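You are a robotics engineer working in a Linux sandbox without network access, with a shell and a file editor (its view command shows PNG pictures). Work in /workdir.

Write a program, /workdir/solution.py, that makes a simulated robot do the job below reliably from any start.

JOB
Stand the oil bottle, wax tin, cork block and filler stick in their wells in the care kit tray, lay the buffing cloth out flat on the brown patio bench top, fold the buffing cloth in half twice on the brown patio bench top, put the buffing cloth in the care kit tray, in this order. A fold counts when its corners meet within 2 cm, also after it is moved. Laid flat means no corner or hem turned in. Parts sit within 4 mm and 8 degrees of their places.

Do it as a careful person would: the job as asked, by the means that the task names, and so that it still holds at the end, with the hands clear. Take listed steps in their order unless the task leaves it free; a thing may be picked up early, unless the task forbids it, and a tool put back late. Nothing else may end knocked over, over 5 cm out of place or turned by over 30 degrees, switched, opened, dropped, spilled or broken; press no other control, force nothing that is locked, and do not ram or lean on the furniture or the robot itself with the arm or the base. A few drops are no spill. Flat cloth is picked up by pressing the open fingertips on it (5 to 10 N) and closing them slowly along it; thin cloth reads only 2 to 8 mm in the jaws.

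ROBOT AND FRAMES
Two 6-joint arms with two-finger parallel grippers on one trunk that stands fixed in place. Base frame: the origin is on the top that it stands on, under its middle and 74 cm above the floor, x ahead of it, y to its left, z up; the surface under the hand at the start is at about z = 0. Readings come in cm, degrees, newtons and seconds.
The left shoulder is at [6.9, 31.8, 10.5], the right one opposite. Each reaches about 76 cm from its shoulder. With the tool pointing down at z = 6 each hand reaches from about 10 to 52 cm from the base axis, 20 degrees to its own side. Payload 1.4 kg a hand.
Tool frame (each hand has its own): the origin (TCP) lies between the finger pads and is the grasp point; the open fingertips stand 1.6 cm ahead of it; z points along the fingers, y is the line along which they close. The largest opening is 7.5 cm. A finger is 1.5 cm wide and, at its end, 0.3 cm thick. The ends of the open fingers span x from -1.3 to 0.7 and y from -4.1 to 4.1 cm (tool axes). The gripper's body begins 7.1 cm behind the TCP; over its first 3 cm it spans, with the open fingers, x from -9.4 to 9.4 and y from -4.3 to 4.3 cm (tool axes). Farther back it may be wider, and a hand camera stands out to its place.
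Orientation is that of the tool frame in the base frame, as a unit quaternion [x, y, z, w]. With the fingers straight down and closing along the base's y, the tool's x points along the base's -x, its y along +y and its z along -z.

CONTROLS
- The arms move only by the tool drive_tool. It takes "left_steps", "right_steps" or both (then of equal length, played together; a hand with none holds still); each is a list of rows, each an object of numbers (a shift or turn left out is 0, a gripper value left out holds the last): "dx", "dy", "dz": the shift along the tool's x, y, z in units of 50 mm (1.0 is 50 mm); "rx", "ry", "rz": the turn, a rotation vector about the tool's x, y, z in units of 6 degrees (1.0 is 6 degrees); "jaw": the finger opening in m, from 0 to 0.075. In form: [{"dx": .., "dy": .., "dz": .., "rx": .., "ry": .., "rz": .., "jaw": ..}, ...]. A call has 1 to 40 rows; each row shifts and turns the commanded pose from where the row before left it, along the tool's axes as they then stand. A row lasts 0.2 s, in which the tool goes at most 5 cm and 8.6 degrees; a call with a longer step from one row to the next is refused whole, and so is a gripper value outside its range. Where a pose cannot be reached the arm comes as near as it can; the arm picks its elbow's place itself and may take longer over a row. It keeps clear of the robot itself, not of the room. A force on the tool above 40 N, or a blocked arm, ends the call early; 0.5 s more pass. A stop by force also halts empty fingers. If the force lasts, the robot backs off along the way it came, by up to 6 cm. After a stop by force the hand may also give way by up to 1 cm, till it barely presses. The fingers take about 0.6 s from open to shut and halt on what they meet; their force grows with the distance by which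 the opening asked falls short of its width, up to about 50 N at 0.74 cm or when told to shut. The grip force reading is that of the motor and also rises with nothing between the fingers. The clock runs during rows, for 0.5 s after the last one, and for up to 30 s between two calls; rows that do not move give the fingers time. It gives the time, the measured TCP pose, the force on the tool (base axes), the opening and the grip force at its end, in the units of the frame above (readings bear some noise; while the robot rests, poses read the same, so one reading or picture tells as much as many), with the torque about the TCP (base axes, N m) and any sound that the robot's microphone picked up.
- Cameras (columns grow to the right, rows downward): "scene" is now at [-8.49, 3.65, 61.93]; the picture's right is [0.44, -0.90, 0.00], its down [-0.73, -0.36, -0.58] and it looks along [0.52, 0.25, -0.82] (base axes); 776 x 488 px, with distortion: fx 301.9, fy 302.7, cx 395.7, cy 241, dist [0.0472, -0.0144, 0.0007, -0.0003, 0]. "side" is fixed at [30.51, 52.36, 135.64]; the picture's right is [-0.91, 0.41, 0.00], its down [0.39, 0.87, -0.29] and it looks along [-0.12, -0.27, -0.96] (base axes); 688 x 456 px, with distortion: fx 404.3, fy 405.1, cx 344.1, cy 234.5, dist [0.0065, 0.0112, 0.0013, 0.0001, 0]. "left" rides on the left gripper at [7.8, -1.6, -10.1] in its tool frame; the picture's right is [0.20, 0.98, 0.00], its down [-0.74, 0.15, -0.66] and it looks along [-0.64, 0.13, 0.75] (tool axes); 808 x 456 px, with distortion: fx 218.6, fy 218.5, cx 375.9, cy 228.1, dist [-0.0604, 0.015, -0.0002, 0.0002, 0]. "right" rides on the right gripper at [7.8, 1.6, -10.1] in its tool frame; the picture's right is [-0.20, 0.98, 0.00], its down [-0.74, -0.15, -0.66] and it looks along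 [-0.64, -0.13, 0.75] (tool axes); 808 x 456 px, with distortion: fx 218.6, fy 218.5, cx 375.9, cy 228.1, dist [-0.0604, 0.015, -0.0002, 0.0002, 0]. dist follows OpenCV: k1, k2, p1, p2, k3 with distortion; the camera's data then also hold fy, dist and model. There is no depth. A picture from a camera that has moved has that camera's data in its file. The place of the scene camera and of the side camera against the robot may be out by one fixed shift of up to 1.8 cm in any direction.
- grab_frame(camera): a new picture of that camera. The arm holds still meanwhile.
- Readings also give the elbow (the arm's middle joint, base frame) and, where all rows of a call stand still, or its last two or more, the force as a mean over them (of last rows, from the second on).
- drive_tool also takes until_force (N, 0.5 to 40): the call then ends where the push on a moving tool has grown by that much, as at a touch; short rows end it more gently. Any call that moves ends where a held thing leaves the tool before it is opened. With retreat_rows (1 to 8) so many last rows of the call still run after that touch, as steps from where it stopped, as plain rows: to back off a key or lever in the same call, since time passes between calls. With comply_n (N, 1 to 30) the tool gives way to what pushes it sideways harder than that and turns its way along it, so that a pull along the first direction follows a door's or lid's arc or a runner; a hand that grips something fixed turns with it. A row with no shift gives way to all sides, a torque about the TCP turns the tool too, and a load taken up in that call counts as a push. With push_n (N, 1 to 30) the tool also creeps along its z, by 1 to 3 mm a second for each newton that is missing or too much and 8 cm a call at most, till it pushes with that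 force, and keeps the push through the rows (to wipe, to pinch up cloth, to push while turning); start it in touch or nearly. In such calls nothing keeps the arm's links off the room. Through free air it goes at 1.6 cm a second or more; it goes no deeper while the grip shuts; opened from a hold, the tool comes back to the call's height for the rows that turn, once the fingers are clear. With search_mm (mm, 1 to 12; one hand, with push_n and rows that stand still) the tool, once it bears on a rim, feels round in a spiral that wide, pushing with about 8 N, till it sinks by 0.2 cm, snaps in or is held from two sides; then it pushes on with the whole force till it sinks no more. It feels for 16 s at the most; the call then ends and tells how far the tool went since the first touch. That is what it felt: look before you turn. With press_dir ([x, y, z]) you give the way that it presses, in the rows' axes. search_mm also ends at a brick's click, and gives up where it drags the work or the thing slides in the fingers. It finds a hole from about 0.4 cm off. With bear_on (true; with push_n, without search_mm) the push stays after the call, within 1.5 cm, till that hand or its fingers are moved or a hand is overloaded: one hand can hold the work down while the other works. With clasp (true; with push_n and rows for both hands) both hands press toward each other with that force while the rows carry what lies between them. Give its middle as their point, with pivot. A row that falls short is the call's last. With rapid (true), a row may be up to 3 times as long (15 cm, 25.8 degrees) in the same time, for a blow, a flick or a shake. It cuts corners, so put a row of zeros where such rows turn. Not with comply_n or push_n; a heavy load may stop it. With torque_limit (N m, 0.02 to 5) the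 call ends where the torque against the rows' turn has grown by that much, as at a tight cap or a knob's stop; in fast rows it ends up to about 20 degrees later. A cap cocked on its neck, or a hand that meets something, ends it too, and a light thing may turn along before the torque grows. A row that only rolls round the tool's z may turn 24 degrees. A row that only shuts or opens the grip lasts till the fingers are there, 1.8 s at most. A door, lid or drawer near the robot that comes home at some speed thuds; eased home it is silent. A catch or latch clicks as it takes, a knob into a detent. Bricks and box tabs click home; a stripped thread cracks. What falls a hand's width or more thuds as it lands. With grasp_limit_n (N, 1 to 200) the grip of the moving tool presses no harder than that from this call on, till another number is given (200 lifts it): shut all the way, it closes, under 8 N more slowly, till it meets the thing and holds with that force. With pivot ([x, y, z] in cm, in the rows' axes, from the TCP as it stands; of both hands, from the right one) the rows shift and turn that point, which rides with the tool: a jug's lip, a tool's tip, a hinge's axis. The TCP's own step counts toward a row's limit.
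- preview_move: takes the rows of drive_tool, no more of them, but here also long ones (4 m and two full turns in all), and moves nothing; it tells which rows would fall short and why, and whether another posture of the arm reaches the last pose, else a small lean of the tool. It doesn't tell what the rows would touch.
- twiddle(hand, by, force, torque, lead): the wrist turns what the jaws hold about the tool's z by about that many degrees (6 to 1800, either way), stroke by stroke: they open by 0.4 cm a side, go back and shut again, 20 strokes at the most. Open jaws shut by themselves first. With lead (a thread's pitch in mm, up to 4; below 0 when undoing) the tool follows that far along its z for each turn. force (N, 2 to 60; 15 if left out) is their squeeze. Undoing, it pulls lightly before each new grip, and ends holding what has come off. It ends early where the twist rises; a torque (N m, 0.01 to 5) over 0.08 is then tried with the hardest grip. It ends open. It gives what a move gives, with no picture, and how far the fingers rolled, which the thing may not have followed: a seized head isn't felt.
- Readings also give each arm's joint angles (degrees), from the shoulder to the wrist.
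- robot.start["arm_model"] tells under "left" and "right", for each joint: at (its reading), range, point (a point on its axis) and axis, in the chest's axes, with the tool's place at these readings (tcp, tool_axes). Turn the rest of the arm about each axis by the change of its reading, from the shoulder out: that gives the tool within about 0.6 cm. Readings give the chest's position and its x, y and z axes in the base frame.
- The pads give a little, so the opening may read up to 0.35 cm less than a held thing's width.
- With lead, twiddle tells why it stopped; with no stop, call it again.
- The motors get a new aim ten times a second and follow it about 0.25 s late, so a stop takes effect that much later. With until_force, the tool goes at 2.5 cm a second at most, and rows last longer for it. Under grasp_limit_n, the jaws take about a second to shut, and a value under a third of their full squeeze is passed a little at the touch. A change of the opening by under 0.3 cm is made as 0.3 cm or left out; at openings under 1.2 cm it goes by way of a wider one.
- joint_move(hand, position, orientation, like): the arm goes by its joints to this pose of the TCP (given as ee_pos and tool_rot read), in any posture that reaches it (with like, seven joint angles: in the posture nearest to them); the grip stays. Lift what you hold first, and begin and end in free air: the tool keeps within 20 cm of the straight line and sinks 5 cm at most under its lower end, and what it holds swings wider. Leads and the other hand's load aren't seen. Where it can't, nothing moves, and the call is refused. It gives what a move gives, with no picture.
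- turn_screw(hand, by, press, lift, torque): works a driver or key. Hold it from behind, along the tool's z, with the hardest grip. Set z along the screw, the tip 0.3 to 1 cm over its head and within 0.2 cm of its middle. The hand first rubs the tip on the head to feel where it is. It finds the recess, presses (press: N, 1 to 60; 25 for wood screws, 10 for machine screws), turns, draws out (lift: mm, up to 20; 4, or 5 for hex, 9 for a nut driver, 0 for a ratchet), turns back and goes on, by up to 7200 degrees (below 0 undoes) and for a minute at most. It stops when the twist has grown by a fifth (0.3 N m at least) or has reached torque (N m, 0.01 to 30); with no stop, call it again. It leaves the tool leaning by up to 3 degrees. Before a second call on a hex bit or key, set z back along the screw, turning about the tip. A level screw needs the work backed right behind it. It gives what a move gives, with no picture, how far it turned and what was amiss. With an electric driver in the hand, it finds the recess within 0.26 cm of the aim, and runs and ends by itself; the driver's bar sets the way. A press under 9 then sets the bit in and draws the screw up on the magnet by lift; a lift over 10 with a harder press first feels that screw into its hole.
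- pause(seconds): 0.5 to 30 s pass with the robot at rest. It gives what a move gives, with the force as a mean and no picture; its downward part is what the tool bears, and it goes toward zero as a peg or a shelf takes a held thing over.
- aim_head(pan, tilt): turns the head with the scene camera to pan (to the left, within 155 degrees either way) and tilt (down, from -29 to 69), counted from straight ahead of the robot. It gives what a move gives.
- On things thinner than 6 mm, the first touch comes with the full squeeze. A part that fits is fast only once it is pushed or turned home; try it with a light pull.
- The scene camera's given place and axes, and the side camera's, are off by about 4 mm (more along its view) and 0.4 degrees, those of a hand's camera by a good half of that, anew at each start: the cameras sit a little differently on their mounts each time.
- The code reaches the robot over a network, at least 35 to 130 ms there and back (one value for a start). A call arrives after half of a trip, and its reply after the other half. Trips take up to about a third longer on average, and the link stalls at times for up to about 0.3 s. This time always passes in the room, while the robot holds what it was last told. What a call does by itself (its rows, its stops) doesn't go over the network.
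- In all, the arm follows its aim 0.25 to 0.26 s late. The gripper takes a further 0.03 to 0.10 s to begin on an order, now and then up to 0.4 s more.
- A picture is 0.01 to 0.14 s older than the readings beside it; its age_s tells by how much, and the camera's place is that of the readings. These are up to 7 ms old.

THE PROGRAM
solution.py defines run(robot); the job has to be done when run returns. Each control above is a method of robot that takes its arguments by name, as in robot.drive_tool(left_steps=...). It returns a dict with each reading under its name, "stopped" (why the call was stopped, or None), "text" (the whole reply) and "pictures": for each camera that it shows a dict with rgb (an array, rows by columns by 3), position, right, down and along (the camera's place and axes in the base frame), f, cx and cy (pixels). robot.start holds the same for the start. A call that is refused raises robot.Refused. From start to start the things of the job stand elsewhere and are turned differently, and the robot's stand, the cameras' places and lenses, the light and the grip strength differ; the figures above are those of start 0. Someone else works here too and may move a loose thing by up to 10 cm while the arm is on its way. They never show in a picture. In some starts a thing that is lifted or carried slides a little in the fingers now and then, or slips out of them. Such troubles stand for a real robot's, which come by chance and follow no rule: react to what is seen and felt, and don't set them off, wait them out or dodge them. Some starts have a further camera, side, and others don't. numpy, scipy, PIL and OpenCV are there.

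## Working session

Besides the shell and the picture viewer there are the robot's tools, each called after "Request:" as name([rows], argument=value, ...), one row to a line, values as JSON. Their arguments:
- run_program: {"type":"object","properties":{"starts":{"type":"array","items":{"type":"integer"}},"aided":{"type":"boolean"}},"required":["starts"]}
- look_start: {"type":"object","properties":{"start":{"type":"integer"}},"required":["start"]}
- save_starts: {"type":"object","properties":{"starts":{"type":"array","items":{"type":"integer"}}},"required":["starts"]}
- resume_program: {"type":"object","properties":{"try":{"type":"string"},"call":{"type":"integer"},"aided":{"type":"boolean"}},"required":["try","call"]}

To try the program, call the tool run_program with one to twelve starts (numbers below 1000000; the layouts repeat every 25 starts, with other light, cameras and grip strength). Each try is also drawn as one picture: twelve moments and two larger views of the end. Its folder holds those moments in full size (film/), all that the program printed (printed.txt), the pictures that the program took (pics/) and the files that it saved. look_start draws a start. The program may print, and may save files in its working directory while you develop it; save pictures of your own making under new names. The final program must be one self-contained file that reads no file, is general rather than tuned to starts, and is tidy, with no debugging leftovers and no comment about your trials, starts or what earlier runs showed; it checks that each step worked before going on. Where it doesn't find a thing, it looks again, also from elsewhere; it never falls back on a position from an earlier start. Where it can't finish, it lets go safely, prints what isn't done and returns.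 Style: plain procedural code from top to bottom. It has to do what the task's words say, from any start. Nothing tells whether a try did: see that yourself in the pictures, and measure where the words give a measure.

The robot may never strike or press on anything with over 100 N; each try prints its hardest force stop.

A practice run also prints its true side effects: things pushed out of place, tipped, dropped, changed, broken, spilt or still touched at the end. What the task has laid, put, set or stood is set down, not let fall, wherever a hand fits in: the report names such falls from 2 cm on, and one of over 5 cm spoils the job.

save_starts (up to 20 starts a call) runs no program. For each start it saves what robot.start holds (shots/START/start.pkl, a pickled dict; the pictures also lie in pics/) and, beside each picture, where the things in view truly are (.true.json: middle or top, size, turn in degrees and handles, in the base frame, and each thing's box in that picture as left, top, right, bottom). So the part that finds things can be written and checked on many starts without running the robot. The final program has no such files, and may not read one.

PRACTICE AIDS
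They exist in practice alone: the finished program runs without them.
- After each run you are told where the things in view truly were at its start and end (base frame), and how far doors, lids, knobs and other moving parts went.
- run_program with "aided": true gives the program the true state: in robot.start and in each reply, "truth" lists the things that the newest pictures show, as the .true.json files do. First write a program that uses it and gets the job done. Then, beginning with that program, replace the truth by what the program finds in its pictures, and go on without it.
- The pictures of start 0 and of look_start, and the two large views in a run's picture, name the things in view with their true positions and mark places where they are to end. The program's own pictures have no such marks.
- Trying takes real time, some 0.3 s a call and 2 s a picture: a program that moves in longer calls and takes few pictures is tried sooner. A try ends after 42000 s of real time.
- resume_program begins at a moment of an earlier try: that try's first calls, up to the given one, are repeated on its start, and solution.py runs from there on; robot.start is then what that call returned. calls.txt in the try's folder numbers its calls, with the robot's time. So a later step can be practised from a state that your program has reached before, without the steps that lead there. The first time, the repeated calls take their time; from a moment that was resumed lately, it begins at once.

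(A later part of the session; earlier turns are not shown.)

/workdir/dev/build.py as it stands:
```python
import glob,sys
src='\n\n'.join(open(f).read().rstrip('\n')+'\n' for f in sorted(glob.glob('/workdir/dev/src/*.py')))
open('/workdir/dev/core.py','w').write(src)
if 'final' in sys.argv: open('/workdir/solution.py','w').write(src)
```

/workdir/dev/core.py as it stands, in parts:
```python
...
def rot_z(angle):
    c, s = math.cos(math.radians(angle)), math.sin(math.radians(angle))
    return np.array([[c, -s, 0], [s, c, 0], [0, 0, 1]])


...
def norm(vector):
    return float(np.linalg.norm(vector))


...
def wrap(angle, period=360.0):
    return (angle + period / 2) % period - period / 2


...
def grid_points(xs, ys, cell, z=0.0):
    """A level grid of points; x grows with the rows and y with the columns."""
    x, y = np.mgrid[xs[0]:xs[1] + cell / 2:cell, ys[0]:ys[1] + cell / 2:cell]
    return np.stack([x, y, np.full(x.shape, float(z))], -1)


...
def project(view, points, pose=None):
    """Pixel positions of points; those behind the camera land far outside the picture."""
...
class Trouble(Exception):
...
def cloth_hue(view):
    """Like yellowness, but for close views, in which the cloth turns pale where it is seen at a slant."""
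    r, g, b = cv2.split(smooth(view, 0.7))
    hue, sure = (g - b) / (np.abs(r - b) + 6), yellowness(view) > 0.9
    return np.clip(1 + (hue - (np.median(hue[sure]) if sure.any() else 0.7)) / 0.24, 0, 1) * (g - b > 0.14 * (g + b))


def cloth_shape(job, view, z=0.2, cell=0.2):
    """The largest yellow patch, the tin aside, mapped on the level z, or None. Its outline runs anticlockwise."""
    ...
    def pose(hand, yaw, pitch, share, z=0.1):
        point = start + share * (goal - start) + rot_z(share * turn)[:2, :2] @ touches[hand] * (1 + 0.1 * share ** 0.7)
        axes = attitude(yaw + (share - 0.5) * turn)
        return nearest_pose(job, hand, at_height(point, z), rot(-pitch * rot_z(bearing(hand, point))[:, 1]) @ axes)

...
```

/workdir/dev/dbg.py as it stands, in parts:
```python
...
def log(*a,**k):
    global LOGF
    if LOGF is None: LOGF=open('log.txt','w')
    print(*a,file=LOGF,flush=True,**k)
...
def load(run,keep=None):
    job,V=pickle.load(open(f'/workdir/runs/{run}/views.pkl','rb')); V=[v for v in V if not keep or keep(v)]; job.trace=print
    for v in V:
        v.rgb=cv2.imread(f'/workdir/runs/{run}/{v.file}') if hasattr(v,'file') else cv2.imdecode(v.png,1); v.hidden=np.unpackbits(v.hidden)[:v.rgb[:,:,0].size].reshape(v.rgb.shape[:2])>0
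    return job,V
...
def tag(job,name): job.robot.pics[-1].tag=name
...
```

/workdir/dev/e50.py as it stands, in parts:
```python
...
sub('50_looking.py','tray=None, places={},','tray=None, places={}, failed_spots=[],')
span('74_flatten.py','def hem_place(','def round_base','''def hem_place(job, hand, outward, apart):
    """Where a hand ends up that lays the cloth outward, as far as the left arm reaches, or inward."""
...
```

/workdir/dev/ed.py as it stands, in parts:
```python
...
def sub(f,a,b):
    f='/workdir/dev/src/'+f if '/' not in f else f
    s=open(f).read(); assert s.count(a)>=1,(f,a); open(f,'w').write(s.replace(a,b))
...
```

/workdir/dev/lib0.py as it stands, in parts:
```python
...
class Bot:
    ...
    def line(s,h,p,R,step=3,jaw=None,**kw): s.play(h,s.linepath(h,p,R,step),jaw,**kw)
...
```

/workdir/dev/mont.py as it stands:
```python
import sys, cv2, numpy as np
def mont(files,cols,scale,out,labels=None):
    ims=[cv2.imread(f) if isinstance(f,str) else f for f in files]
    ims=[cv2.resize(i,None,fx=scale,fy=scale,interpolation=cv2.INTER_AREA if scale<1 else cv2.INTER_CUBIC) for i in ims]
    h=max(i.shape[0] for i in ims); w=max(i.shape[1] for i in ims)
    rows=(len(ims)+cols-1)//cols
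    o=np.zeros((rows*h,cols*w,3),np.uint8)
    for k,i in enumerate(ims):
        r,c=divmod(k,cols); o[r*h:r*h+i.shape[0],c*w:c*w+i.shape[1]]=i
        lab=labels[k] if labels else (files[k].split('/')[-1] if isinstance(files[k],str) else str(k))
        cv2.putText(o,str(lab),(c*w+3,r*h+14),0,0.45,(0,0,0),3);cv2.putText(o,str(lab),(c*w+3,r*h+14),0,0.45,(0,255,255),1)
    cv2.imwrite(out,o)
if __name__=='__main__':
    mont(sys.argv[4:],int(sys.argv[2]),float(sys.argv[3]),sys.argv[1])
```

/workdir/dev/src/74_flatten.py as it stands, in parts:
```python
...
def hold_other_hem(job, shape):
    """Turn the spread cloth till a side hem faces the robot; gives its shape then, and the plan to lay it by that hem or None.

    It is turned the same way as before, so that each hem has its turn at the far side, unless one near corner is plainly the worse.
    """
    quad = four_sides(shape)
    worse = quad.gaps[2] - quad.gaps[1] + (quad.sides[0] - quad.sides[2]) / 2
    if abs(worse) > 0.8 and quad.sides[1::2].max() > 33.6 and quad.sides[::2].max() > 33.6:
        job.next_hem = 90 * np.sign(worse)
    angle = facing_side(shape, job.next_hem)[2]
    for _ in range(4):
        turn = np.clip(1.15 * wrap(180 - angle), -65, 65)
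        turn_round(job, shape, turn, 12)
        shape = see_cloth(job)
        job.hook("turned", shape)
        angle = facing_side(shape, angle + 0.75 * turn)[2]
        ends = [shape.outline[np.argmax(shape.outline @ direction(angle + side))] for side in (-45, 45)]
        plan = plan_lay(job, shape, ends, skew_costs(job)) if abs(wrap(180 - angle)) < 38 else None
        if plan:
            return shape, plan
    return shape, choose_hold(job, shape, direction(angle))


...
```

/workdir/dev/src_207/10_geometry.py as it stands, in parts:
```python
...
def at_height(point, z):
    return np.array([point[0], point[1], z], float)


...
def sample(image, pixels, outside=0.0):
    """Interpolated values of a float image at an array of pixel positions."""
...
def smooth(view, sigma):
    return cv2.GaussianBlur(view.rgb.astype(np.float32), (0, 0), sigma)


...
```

View /workdir/dev/m1.png

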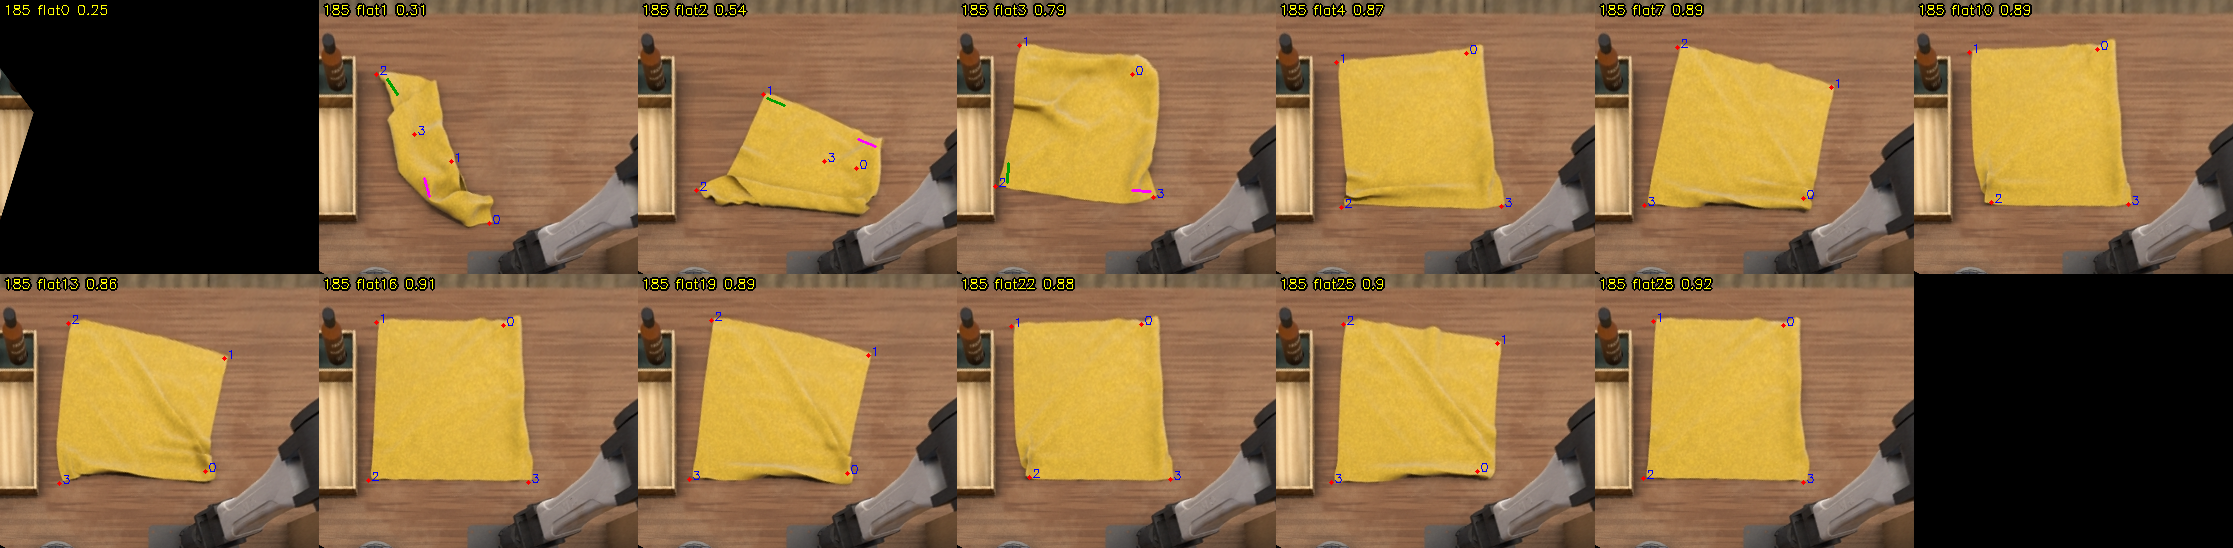

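```bash
cd /workdir/dev; python3 - <<'E'
from ed import *
sub('74_flatten.py',"quad.sides[1::2].max() > 33.6 and quad.sides[::2].max() > 33.6","quad.sides[1::2].min() > 33.3")
E
python3 build.py
cat > pv.py <<'E'
from show import *
ims=[];lab=[]
for d in sorted(sum([glob.glob(f'/workdir/runs/{r}*') for r in sys.argv[1].split(',')],[])):
    run=d.split('/')[-1]; job,V=load(run,lambda v:v.tag in sys.argv[2].split(','))
    for v in V:
        C=np.array(v.truth['buffing cloth']['own_corners']); p=project(v,C.mean(0)); S=3; W=(130,100)
        im=cv2.resize(np.clip(cv2.getRectSubPix(v.rgb,W,tuple(map(float,p)))[...,::-1]*1.0,0,255).astype(np.uint8),None,fx=S,fy=S,interpolation=cv2.INTER_CUBIC)
        D=np.linalg.norm(C[:,None]-C,axis=-1).max()
        if len(sys.argv)>3:
            for q in project(v,C): cv2.circle(im,tuple(int(x) for x in (q-p+np.array(W)/2)*S),2,(0,0,255),-1)
        print(run,v.tag,'cam',(v.pose[0]-C.mean(0)).round(1),'MAX %.1f'%D,(C[np.argsort(C[:,2])]-C[np.argmin(C[:,2])])[1:].round(1).tolist())
        ims.append(im); lab.append(f'{run[9:]} {v.tag} {D:.1f}')
mont(ims,4,1,'m1.png',lab)
E
python3 pv.py 207 pk0,pk1,pt0,pb0
```

```text
207_start186 pk0 cam [-4.8 -5.4 13. ] MAX 0.9 [[0.2, -0.6, 0.2], [-0.2, 0.2, 0.3], [0.3, -0.4, 0.6]]
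207_start186 pk1 cam [-10.4  -0.5  11.5] MAX 0.9 [[0.2, -0.6, 0.2], [-0.2, 0.2, 0.3], [0.3, -0.4, 0.6]]
207_start186 pt0 cam [-4.2 -2.3 14.1] MAX 1.1 [[-0.7, -0.3, 0.0], [-1.0, 0.0, 0.2], [0.1, 0.3, 0.2]]
207_start186 pb0 cam [-4.1 -3.1 15. ] MAX 3.2 [[0.6, -2.5, 0.1], [-0.2, 0.6, 0.3], [1.3, 0.2, 0.3]]
207_start188 pk0 cam [-3.7 -5.2 13.2] MAX 1.1 [[-0.2, 0.1, 0.3], [-0.1, -0.6, 0.6], [0.7, 0.2, 0.6]]
207_start188 pk1 cam [-10.6  -0.5   9.9] MAX 1.1 [[-0.2, 0.1, 0.3], [-0.1, -0.6, 0.6], [0.7, 0.2, 0.6]]
207_start188 pt0 cam [-4.5 -2.2 13.7] MAX 0.8 [[0.1, 0.2, 0.2], [-0.6, -0.1, 0.5], [0.0, -0.4, 0.6]]
207_start188 pb0 cam [-4.  -3.2 14.9] MAX 1.2 [[0.0, 0.4, 0.2], [-1.0, 0.5, 0.4], [-0.7, 0.4, 0.5]]
207_start189 pk0 cam [-2.6 -4.9 13.8] MAX 1.0 [[-0.3, 0.0, 0.2], [0.4, 0.2, 0.3], [0.4, 0.7, 0.5]]
207_start189 pk1 cam [-10.2  -0.5  10.6] MAX 1.0 [[-0.3, 0.0, 0.2], [0.4, 0.2, 0.3], [0.4, 0.7, 0.5]]
207_start189 pb0 cam [-3.7 -3.  14.6] MAX 0.5 [[0.0, 0.1, 0.1], [-0.1, -0.4, 0.3], [0.2, -0.1, 0.5]]
207_start190 pk0 cam [-2.7 -5.1 13.1] MAX 1.4 [[0.3, 0.2, 0.2], [-0.9, -0.3, 0.5], [-0.3, -0.3, 1.3]]
207_start190 pk1 cam [-9.7 -0.7 10. ] MAX 1.4 [[0.3, 0.2, 0.2], [-0.9, -0.3, 0.5], [-0.3, -0.3, 1.3]]
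207_start190 pt0 cam [-3.7 -2.2 13.5] MAX 1.1 [[0.2, -0.2, 0.1], [-0.6, 0.3, 0.1], [-0.7, 0.2, 0.6]]
207_start190 pb0 cam [-2.9 -3.  14.2] MAX 3.5 [[-0.7, 2.8, 0.1], [0.1, 2.2, 0.2], [-0.9, 3.3, 0.5]]
207_start191 pk0 cam [-3.8 -4.9 13.2] MAX 1.9 [[0.0, -0.2, 0.2], [-0.8, -1.5, 0.8], [-0.9, -0.9, 1.1]]
207_start191 pk1 cam [-10.5  -0.6   9.8] MAX 1.9 [[0.0, -0.2, 0.2], [-0.8, -1.5, 0.8], [-0.9, -0.9, 1.1]]
207_start191 pt0 cam [-4.4 -2.3 13.7] MAX 3.8 [[-0.2, 0.0, 0.3], [-1.6, 0.7, 0.3], [-2.6, 2.4, 1.5]]
207_start191 pb0 cam [-4.1 -3.6 14.3] MAX 3.2 [[-1.8, 0.6, 0.1], [-0.1, -0.2, 0.2], [-2.5, 1.9, 0.8]]
207_start192 pk0 cam [-4.2 -5.1 12.9] MAX 1.7 [[-0.8, 0.1, 0.3], [0.3, -0.1, 0.5], [-0.4, 0.5, 1.6]]
207_start192 pk1 cam [-10.   -0.7  10.1] MAX 1.7 [[-0.8, 0.1, 0.3], [0.3, -0.1, 0.5], [-0.4, 0.5, 1.6]]
207_start192 pt0 cam [-4.1 -2.4 13.8] MAX 2.2 [[-0.2, 0.8, 0.2], [-0.1, -0.3, 0.4], [-1.3, 1.0, 1.4]]
207_start192 pb0 cam [-4.  -3.4 14. ] MAX 4.3 [[0.0, 2.6, 0.1], [-0.5, 2.4, 0.3], [-0.5, 4.1, 1.3]]
207_start195 pk0 cam [-4.  -5.1 13.7] MAX 0.8 [[-0.6, 0.0, 0.2], [-0.2, -0.4, 0.3], [-0.4, 0.4, 0.5]]
207_start195 pk1 cam [-10.4  -0.4  10.2] MAX 0.8 [[-0.6, 0.0, 0.2], [-0.2, -0.4, 0.3], [-0.4, 0.4, 0.5]]
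207_start195 pt0 cam [-4.4 -2.1 14.4] MAX 0.9 [[0.0, 0.5, 0.2], [-0.5, 0.1, 0.2], [-0.1, 0.8, 0.5]]
207_start195 pb0 cam [-4.7 -4.8 13.4] MAX 0.8 [[0.0, 0.1, 0.2], [-0.6, -0.2, 0.3], [-0.1, 0.4, 0.5]]
207_start196 pk0 cam [-4.3 -4.7 13. ] MAX 1.3 [[-0.1, 0.3, 0.2], [-0.3, -0.3, 0.5], [-0.8, -0.8, 0.5]]
207_start196 pk1 cam [-10.1  -0.3  10.1] MAX 1.3 [[-0.1, 0.3, 0.2], [-0.3, -0.3, 0.5], [-0.8, -0.8, 0.5]]
207_start196 pt0 cam [-4.3 -1.9 13.9] MAX 1.4 [[-1.1, 0.5, 0.1], [0.2, 0.2, 0.2], [-1.2, 0.5, 0.3]]
207_start196 pb0 cam [-4.3 -3.5 14.5] MAX 1.6 [[0.1, 0.0, 0.2], [-1.3, 0.5, 0.2], [-1.4, 0.5, 0.4]]
```

View /workdir/dev/m1.png

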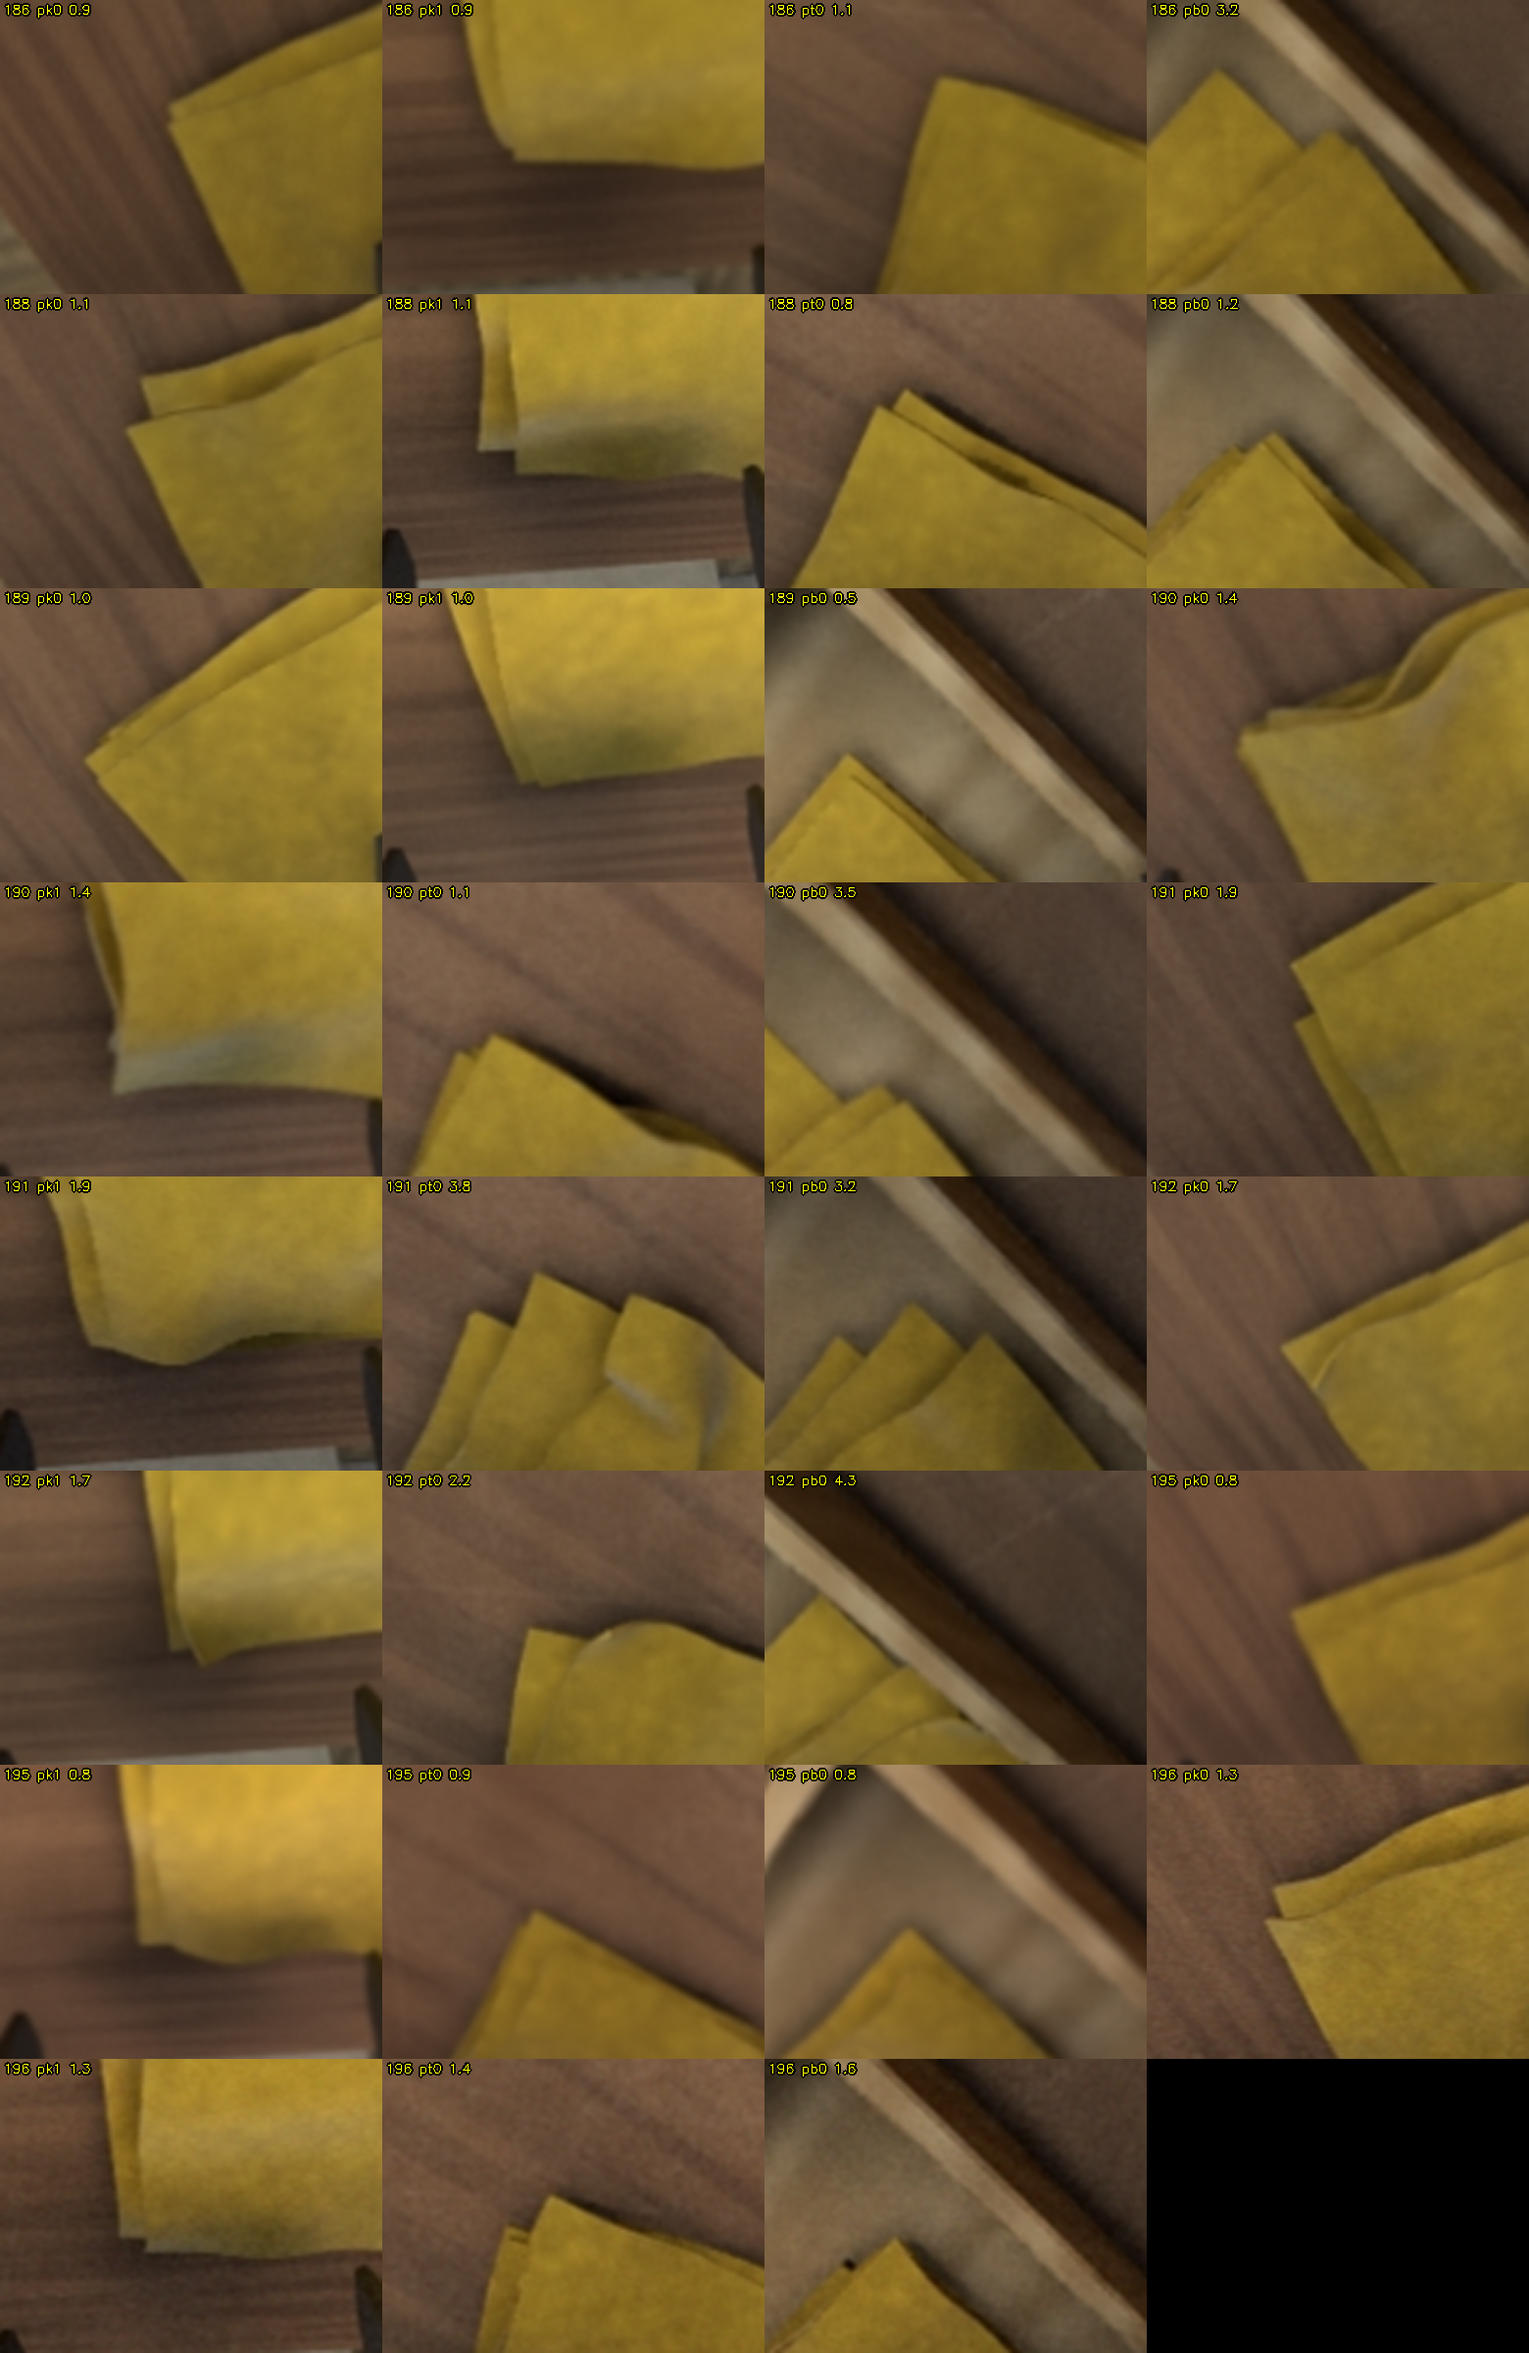

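```bash
cd /workdir/dev; grep -n "^def smooth" -A6 src/10_geometry.py; grep -n "^def sample" -A8 src/10_geometry.py;  grep -n "^def grid_points" -A6 src/10_geometry.py; cat > sg.py <<'E'
from show import *
def edge_profiles(view,corner,outward):
    light,yellow=np.log(smooth(view,.6)[...,:2].sum(-1)+10),cloth_hue(view); R=[]
    depths,runs=np.arange(-3.5,6,.05),np.arange(2,6.5,.15)
    for facing,side in (outward,outward[::-1]):
        P=np.array([corner-(depths[:,None]+s*(runs-runs[0]))[...,None]*facing-runs[:,None]*side for s in np.linspace(-.3,.3,21)])
        pix=project(view,P.reshape(-1,len(runs),3)); L,Y=(sample(x,pix).reshape(P.shape[:3]) for x in (light,yellow))
        step=np.roll(L,-3,1)-L; on=np.minimum(np.roll(Y,2,1),np.roll(Y,-3,1))>.5
        resp=np.percentile(step*on,30,axis=2).max(0); outer=np.argmax((Y[10,:,:6]>.5).mean(1)>.5)
        R.append((depths,resp,outer,sample(view.rgb.astype(np.float32),project(view,corner-depths[:,None,None]*facing-np.arange(-1,7,.05)[:,None]*side))))
    return R
ims=[];lab=[]
for d in sorted(sum([glob.glob(f'/workdir/runs/{r}*') for r in sys.argv[1].split(',')],[])):
    run=d.split('/')[-1]; job,V=load(run,lambda v:v.tag in ('pt0','pb0'))
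    for v in V:
        C=np.array(v.truth['buffing cloth']['own_corners']); c=at_height(C.min(0),.4+.6*(v.tag=='pb0')); O=np.array([(0,-1.,0),(-1.,0,0)]); im=[]
        for o,(D,resp,outer,pic) in zip(O,edge_profiles(v,c,O)):
            p=np.ascontiguousarray(np.clip(pic.transpose(1,0,2)[...,::-1]*1.3,0,255).astype(np.uint8))
            cv2.polylines(p,[np.c_[np.arange(len(D)),150-resp*1000].astype(np.int32)],False,(255,0,0)); cv2.line(p,(0,130),(190,130),(0,255,0)); cv2.line(p,(int(outer),0),(int(outer),12),(255,255,255))
            for q in C: x=int(((c-q)@o+3.5)/.05); cv2.line(p,(x,152),(x,160),(0,0,255))
            im.append(p)
        ims.append(np.hstack(im)); lab.append(f'{run[9:]} {v.tag} {np.linalg.norm(C[:,None]-C,axis=-1).max():.1f}')
mont(ims,3,1.5,'m1.png',lab)
E
python3 sg.py 207
```

```text
220:def smooth(view, sigma):
221-    return cv2.GaussianBlur(view.rgb.astype(np.float32), (0, 0), sigma)
222-
223-
224-def find_edges(view, image, points, tangents, normals, signs, reach):
225-    """Search across each model edge for the step in the image that it should make.
226-
205:def sample(image, pixels, outside=0.0):
206-    """Interpolated values of a float image at an array of pixel positions."""
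207-    pixels = np.asarray(pixels, np.float32)
208-    count = pixels.size // 2
209-    flat = np.zeros((count // 1024 + 1, 1024, 2), np.float32)
210-    flat.reshape(-1, 2)[:count] = np.clip(pixels.reshape(-1, 2), -1e4, 1e4)
211-    values = cv2.remap(image, flat, None, cv2.INTER_LINEAR, borderValue=(outside,) * 3)
212-    return values.reshape(-1, *image.shape[2:])[:count].reshape(pixels.shape[:-1] + image.shape[2:])
213-
80:def grid_points(xs, ys, cell, z=0.0):
81-    """A level grid of points; x grows with the rows and y with the columns."""
82-    x, y = np.mgrid[xs[0]:xs[1] + cell / 2:cell, ys[0]:ys[1] + cell / 2:cell]
83-    return np.stack([x, y, np.full(x.shape, float(z))], -1)
84-
85-
86-# --------------------------------------------------------------------------- arm model
```

View /workdir/dev/m1.png

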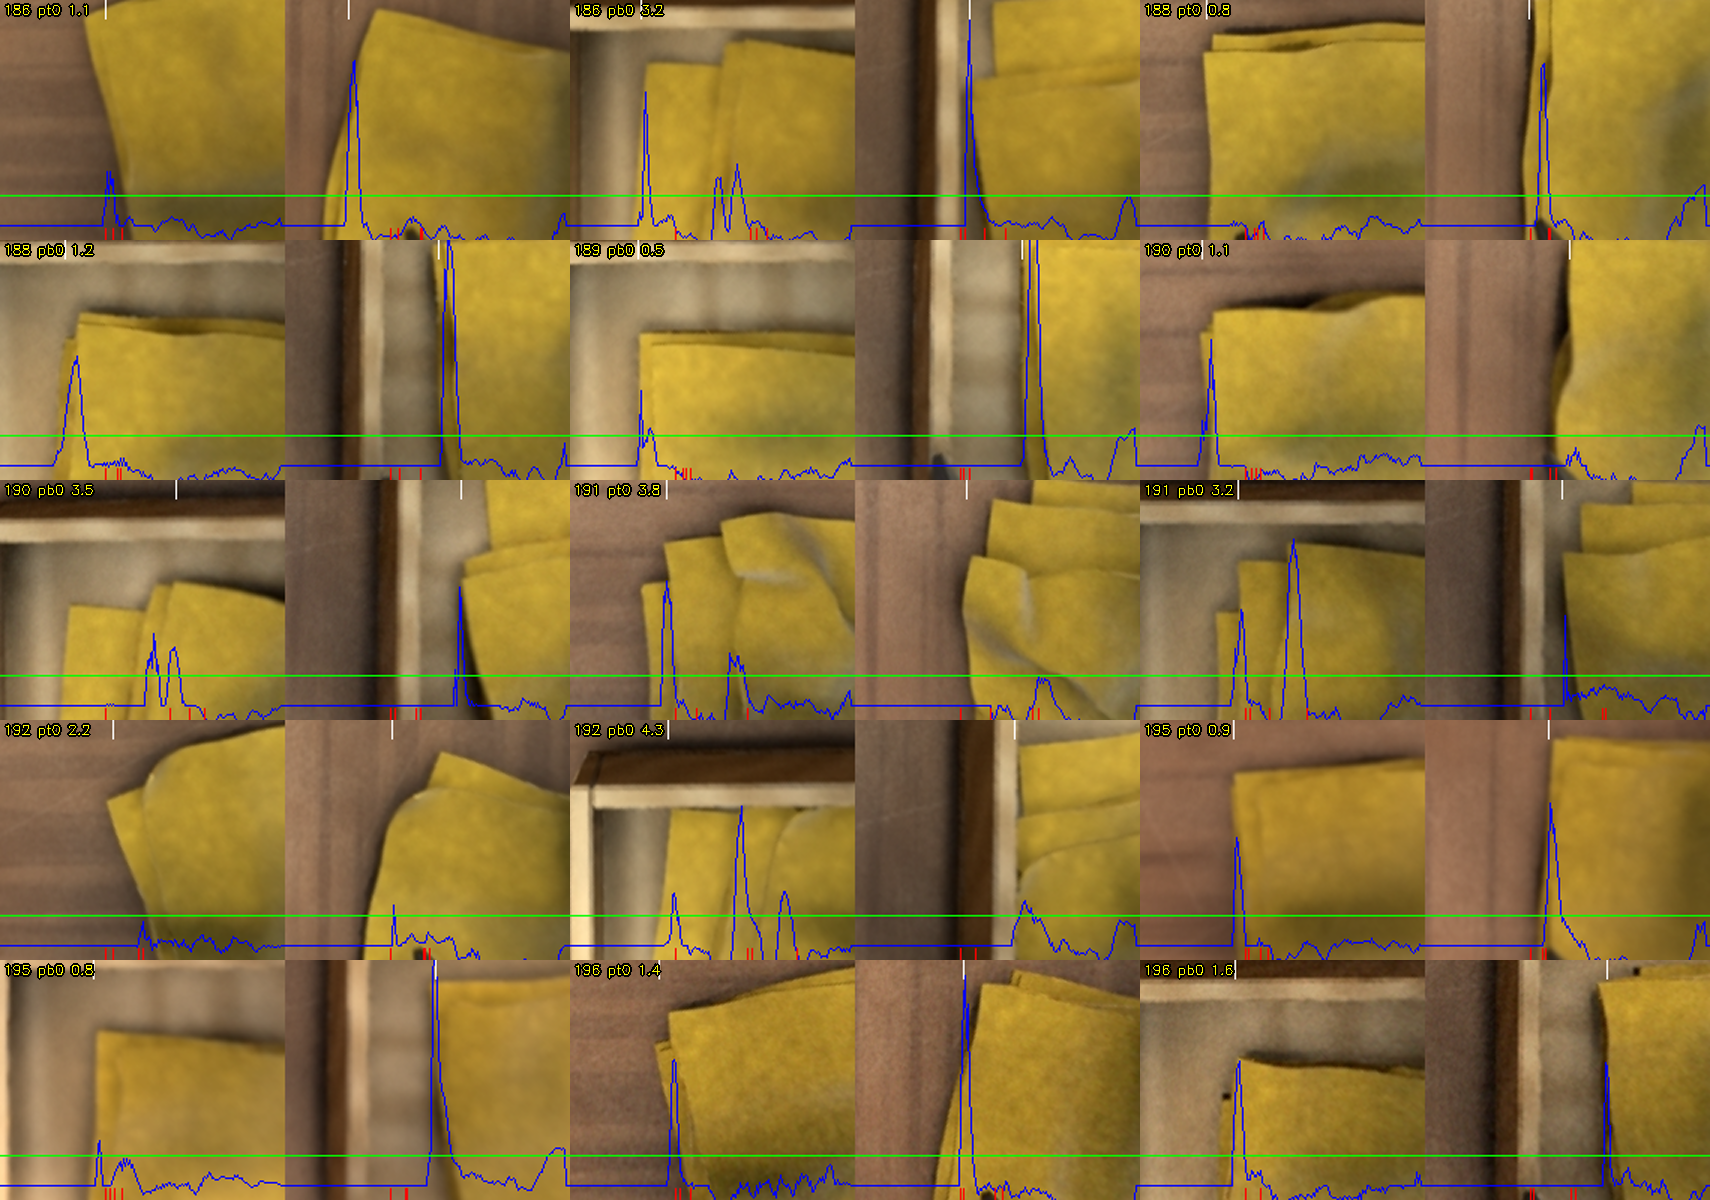

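```bash
cd /workdir/dev; cat > sz.py <<'E'
from show import *
for d in sorted(sum([glob.glob(f'/workdir/runs/{r}*') for r in sys.argv[1].split(',')],[])):
    run=d.split('/')[-1]
    try: job,V=load(run,lambda v:v.tag.startswith('stow') or v.tag in('pt0','pb0'))
    except Exception as e: continue
    for v in V:
        C=np.array(v.truth['buffing cloth']['own_corners']); C=C[np.argsort(C[:,2])]
        if C[:,0].mean()>27: continue
        inb=C[:,2].min()>.5
        if v.cam=='scene': P=cloth_shape(job,v,.6+.6*inb).points
        else:
            G=grid_points((C[0,0]-4,C[0,0]+22),(C[0,1]-4,C[0,1]+23),.1,.5+.6*inb); px=project(v,G); M=(sample(cloth_hue(v),px)>.5).astype(np.uint8); M=cv2.morphologyEx(M,cv2.MORPH_OPEN,np.ones((5,5))); P=G[M>0][:,:2]
        t=wrap(cv2.minAreaRect(P.astype(np.float32))[2],90); L=P@rot_z(t)[:2,:2]; L-=np.percentile(L,2,axis=0)
        ext=lambda k:np.median([np.ptp(L[np.abs(L[:,1-k]-s)<.2,k]) for s in np.arange(1.5,4.6,.5)])
        print(run,v.tag.ljust(12),'in ' if inb else 'out','W %.1f dx %.1f'%(ext(0),np.ptp(C[:,0])),' L %.1f dy %.1f'%(ext(1),np.ptp(C[:,1])),' MAX %.1f'%np.linalg.norm(C[:,None]-C,axis=-1).max())
E
python3 sz.py 19,20,214
```

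```text
195_start130 stow3 0.26   out W 17.6 dx 2.0  L 17.6 dy 1.0  MAX 2.3
195_start130 stow6 0.25   in  W 17.6 dx 1.4  L 17.6 dy 2.6  MAX 3.0
195_start130 stow7 0.25   in  W 17.6 dx 1.4  L 17.6 dy 2.6  MAX 3.0
195_start130 stow8 0.25   in  W 17.6 dx 1.4  L 17.6 dy 2.6  MAX 3.0
195_start130 stow9 0.25   in  W 17.6 dx 1.4  L 17.6 dy 2.6  MAX 3.0
195_start130 stow10 0.25  in  W 17.6 dx 1.4  L 17.6 dy 2.6  MAX 3.0
195_start130 stow11 0.25  in  W 17.6 dx 1.4  L 17.6 dy 2.6  MAX 3.0
195_start130 stow12 0.25  in  W 17.6 dx 1.4  L 17.6 dy 2.6  MAX 3.0
195_start130 stow13 0.25  in  W 17.6 dx 1.4  L 17.6 dy 2.6  MAX 3.0
196_start130 stow0 0.26   out W 17.6 dx 2.0  L 17.6 dy 1.0  MAX 2.3
197_start130 stow0 0.26   out W 17.6 dx 2.0  L 17.6 dy 1.0  MAX 2.3
198_start130 stow0 0.26   out W 17.6 dx 2.0  L 17.6 dy 1.0  MAX 2.3
198_start130 stow1 0.26   out W 17.6 dx 2.2  L 17.6 dy 1.0  MAX 2.5
201_start130 stow4 0.27   out W 18.4 dx 1.0  L 17.6 dy 0.8  MAX 1.0
201_start130 stow7 0.26   in  W 18.4 dx 1.1  L 17.8 dy 2.4  MAX 2.5
202_start130 stow0 0.27   out W 18.4 dx 1.0  L 17.6 dy 0.8  MAX 1.0
203_start174 stow35 0.27  out W 18.6 dx 1.5  L 17.8 dy 1.0  MAX 2.0
203_start174 stow38 0.26  in  W 18.2 dx 1.4  L 17.4 dy 0.6  MAX 1.7
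203_start175 stow17 0.26  out W 19.3 dx 1.9  L 17.9 dy 1.3  MAX 2.3
203_start175 stow20 0.25  in  W 18.8 dx 1.9  L 17.4 dy 1.5  MAX 2.3
203_start176 stow16 0.26  out W 18.2 dx 1.8  L 17.4 dy 1.0  MAX 2.1
203_start176 stow17 0.25  out W 18.2 dx 1.6  L 17.4 dy 1.3  MAX 2.1
203_start176 stow20 0.25  in  W 18.0 dx 1.4  L 17.2 dy 1.4  MAX 2.0
203_start177 stow30 0.26  out W 19.2 dx 2.6  L 18.0 dy 1.5  MAX 3.0
203_start177 stow33 0.26  in  W 19.0 dx 2.5  L 17.6 dy 1.1  MAX 2.7
203_start178 stow36 0.26  out W 18.6 dx 2.0  L 17.6 dy 0.7  MAX 2.1
203_start178 stow37 0.26  out W 18.6 dx 1.9  L 17.4 dy 0.9  MAX 2.1
203_start178 stow40 0.26  in  W 18.2 dx 1.8  L 17.8 dy 1.1  MAX 2.1
203_start179 stow20 0.26  out W 18.6 dx 0.9  L 17.4 dy 0.5  MAX 0.9
203_start179 stow23 0.26  in  W 18.0 dx 0.9  L 17.4 dy 0.8  MAX 1.2
203_start180 stow17 0.27  out W 19.2 dx 1.7  L 17.6 dy 0.7  MAX 1.9
203_start180 stow20 0.27  in  W 18.8 dx 1.9  L 18.8 dy 2.9  MAX 3.4
203_start182 stow19 0.27  out W 19.4 dx 1.5  L 17.7 dy 0.4  MAX 1.5
203_start182 stow20 0.26  out W 19.2 dx 1.4  L 17.8 dy 0.5  MAX 1.5
203_start182 stow23 0.27  in  W 18.0 dx 0.6  L 18.4 dy 2.8  MAX 2.9
203_start183 stow22 0.26  out W 19.4 dx 1.5  L 17.8 dy 0.6  MAX 1.6
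203_start183 stow25 0.25  in  W 19.1 dx 1.5  L 16.7 dy 1.0  MAX 1.6
204_start182 stow0 0.26   out W 19.2 dx 1.4  L 17.8 dy 0.5  MAX 1.5
205_start182 stow0 0.26   out W 19.2 dx 1.4  L 17.8 dy 0.5  MAX 1.5
206_start182 stow0 0.26   out W 19.2 dx 1.4  L 17.8 dy 0.5  MAX 1.5
207_start186 stow21 0.26  out W 19.0 dx 1.1  L 17.9 dy 0.6  MAX 1.1
207_start186 pt0          out W 17.9 dx 1.1  L 18.6 dy 0.6  MAX 1.1
207_start186 stow24 0.25  in  W 18.3 dx 1.5  L 18.5 dy 3.1  MAX 3.2
207_start186 pb0          in  W 21.8 dx 1.5  L 19.4 dy 3.1  MAX 3.2
207_start188 stow25 0.25  out W 18.6 dx 0.7  L 17.4 dy 0.6  MAX 0.8
207_start188 pt0          out W 9.9 dx 0.7  L 11.1 dy 0.6  MAX 0.8
207_start188 stow28 0.26  in  W 18.5 dx 1.0  L 17.1 dy 0.5  MAX 1.2
207_start188 pb0          in  W 21.1 dx 1.0  L 19.6 dy 0.5  MAX 1.2
207_start189 stow14 0.26  out W 17.9 dx 0.4  L 17.7 dy 0.7  MAX 0.7
207_start189 stow17 0.26  in  W 17.5 dx 0.3  L 17.8 dy 0.5  MAX 0.5
207_start189 pb0          in  W 7.5 dx 0.3  L 18.8 dy 0.5  MAX 0.5
207_start190 stow16 0.26  out W 18.2 dx 0.9  L 17.4 dy 0.6  MAX 1.1
207_start190 stow17 0.26  out W 18.2 dx 0.9  L 17.4 dy 0.5  MAX 1.1
207_start190 pt0          out W 9.9 dx 0.9  L 11.9 dy 0.5  MAX 1.1
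207_start190 stow20 0.26  in  W 18.6 dx 1.0  L 18.9 dy 3.3  MAX 3.5
207_start190 pb0          in  W 19.3 dx 1.0  L 21.0 dy 3.3  MAX 3.5
207_start191 stow16 0.27  out W 19.8 dx 3.0  L 18.2 dy 1.7  MAX 3.8
207_start191 stow17 0.27  out W 19.6 dx 2.6  L 18.0 dy 2.4  MAX 3.8
207_start191 pt0          out W 13.1 dx 2.6  L 11.8 dy 2.4  MAX 3.8
207_start191 stow20 0.28  in  W 19.4 dx 2.5  L 17.6 dy 2.1  MAX 3.2
207_start191 pb0          in  W 21.7 dx 2.5  L 18.6 dy 2.1  MAX 3.2
207_start192 stow23 0.26  out W 18.9 dx 1.3  L 17.9 dy 1.3  MAX 2.2
207_start192 pt0          out W 17.9 dx 1.3  L 18.5 dy 1.3  MAX 2.2
207_start192 stow26 0.27  in  W 17.9 dx 0.5  L 18.9 dy 4.1  MAX 4.3
207_start192 pb0          in  W 20.6 dx 0.5  L 21.3 dy 4.1  MAX 4.3
207_start195 stow17 0.26  out W 18.2 dx 0.5  L 17.8 dy 0.8  MAX 0.9
207_start195 pt0          out W 13.3 dx 0.5  L 10.6 dy 0.8  MAX 0.9
207_start195 stow20 0.26  in  W 17.9 dx 0.6  L 17.7 dy 0.6  MAX 0.8
207_start195 pb0          in  W 18.5 dx 0.6  L 19.3 dy 0.6  MAX 0.8
207_start196 stow26 0.27  out W 18.8 dx 1.4  L 18.0 dy 0.5  MAX 1.4
207_start196 pt0          out W 17.8 dx 1.4  L 17.6 dy 0.5  MAX 1.4
207_start196 stow29 0.26  in  W 18.7 dx 1.5  L 17.5 dy 0.5  MAX 1.6
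207_start196 pb0          in  W 19.1 dx 1.5  L 19.2 dy 0.5  MAX 1.6
208_start190 stow0 0.26   out W 18.2 dx 0.9  L 17.4 dy 0.5  MAX 1.1
209_start190 stow0 0.26   out W 18.2 dx 0.9  L 17.4 dy 0.5  MAX 1.1
214_start190 stow0 0.26   out W 18.2 dx 0.9  L 17.4 dy 0.5  MAX 1.1
214_start190 stow1 0.25   out W 18.4 dx 0.9  L 16.4 dy 0.4  MAX 1.0
214_start190 stow2 0.26   out W 18.3 dx 0.4  L 18.5 dy 1.1  MAX 1.2
214_start190 stow6 0.26   in  W 18.1 dx 1.0  L 19.5 dy 1.3  MAX 1.8
```

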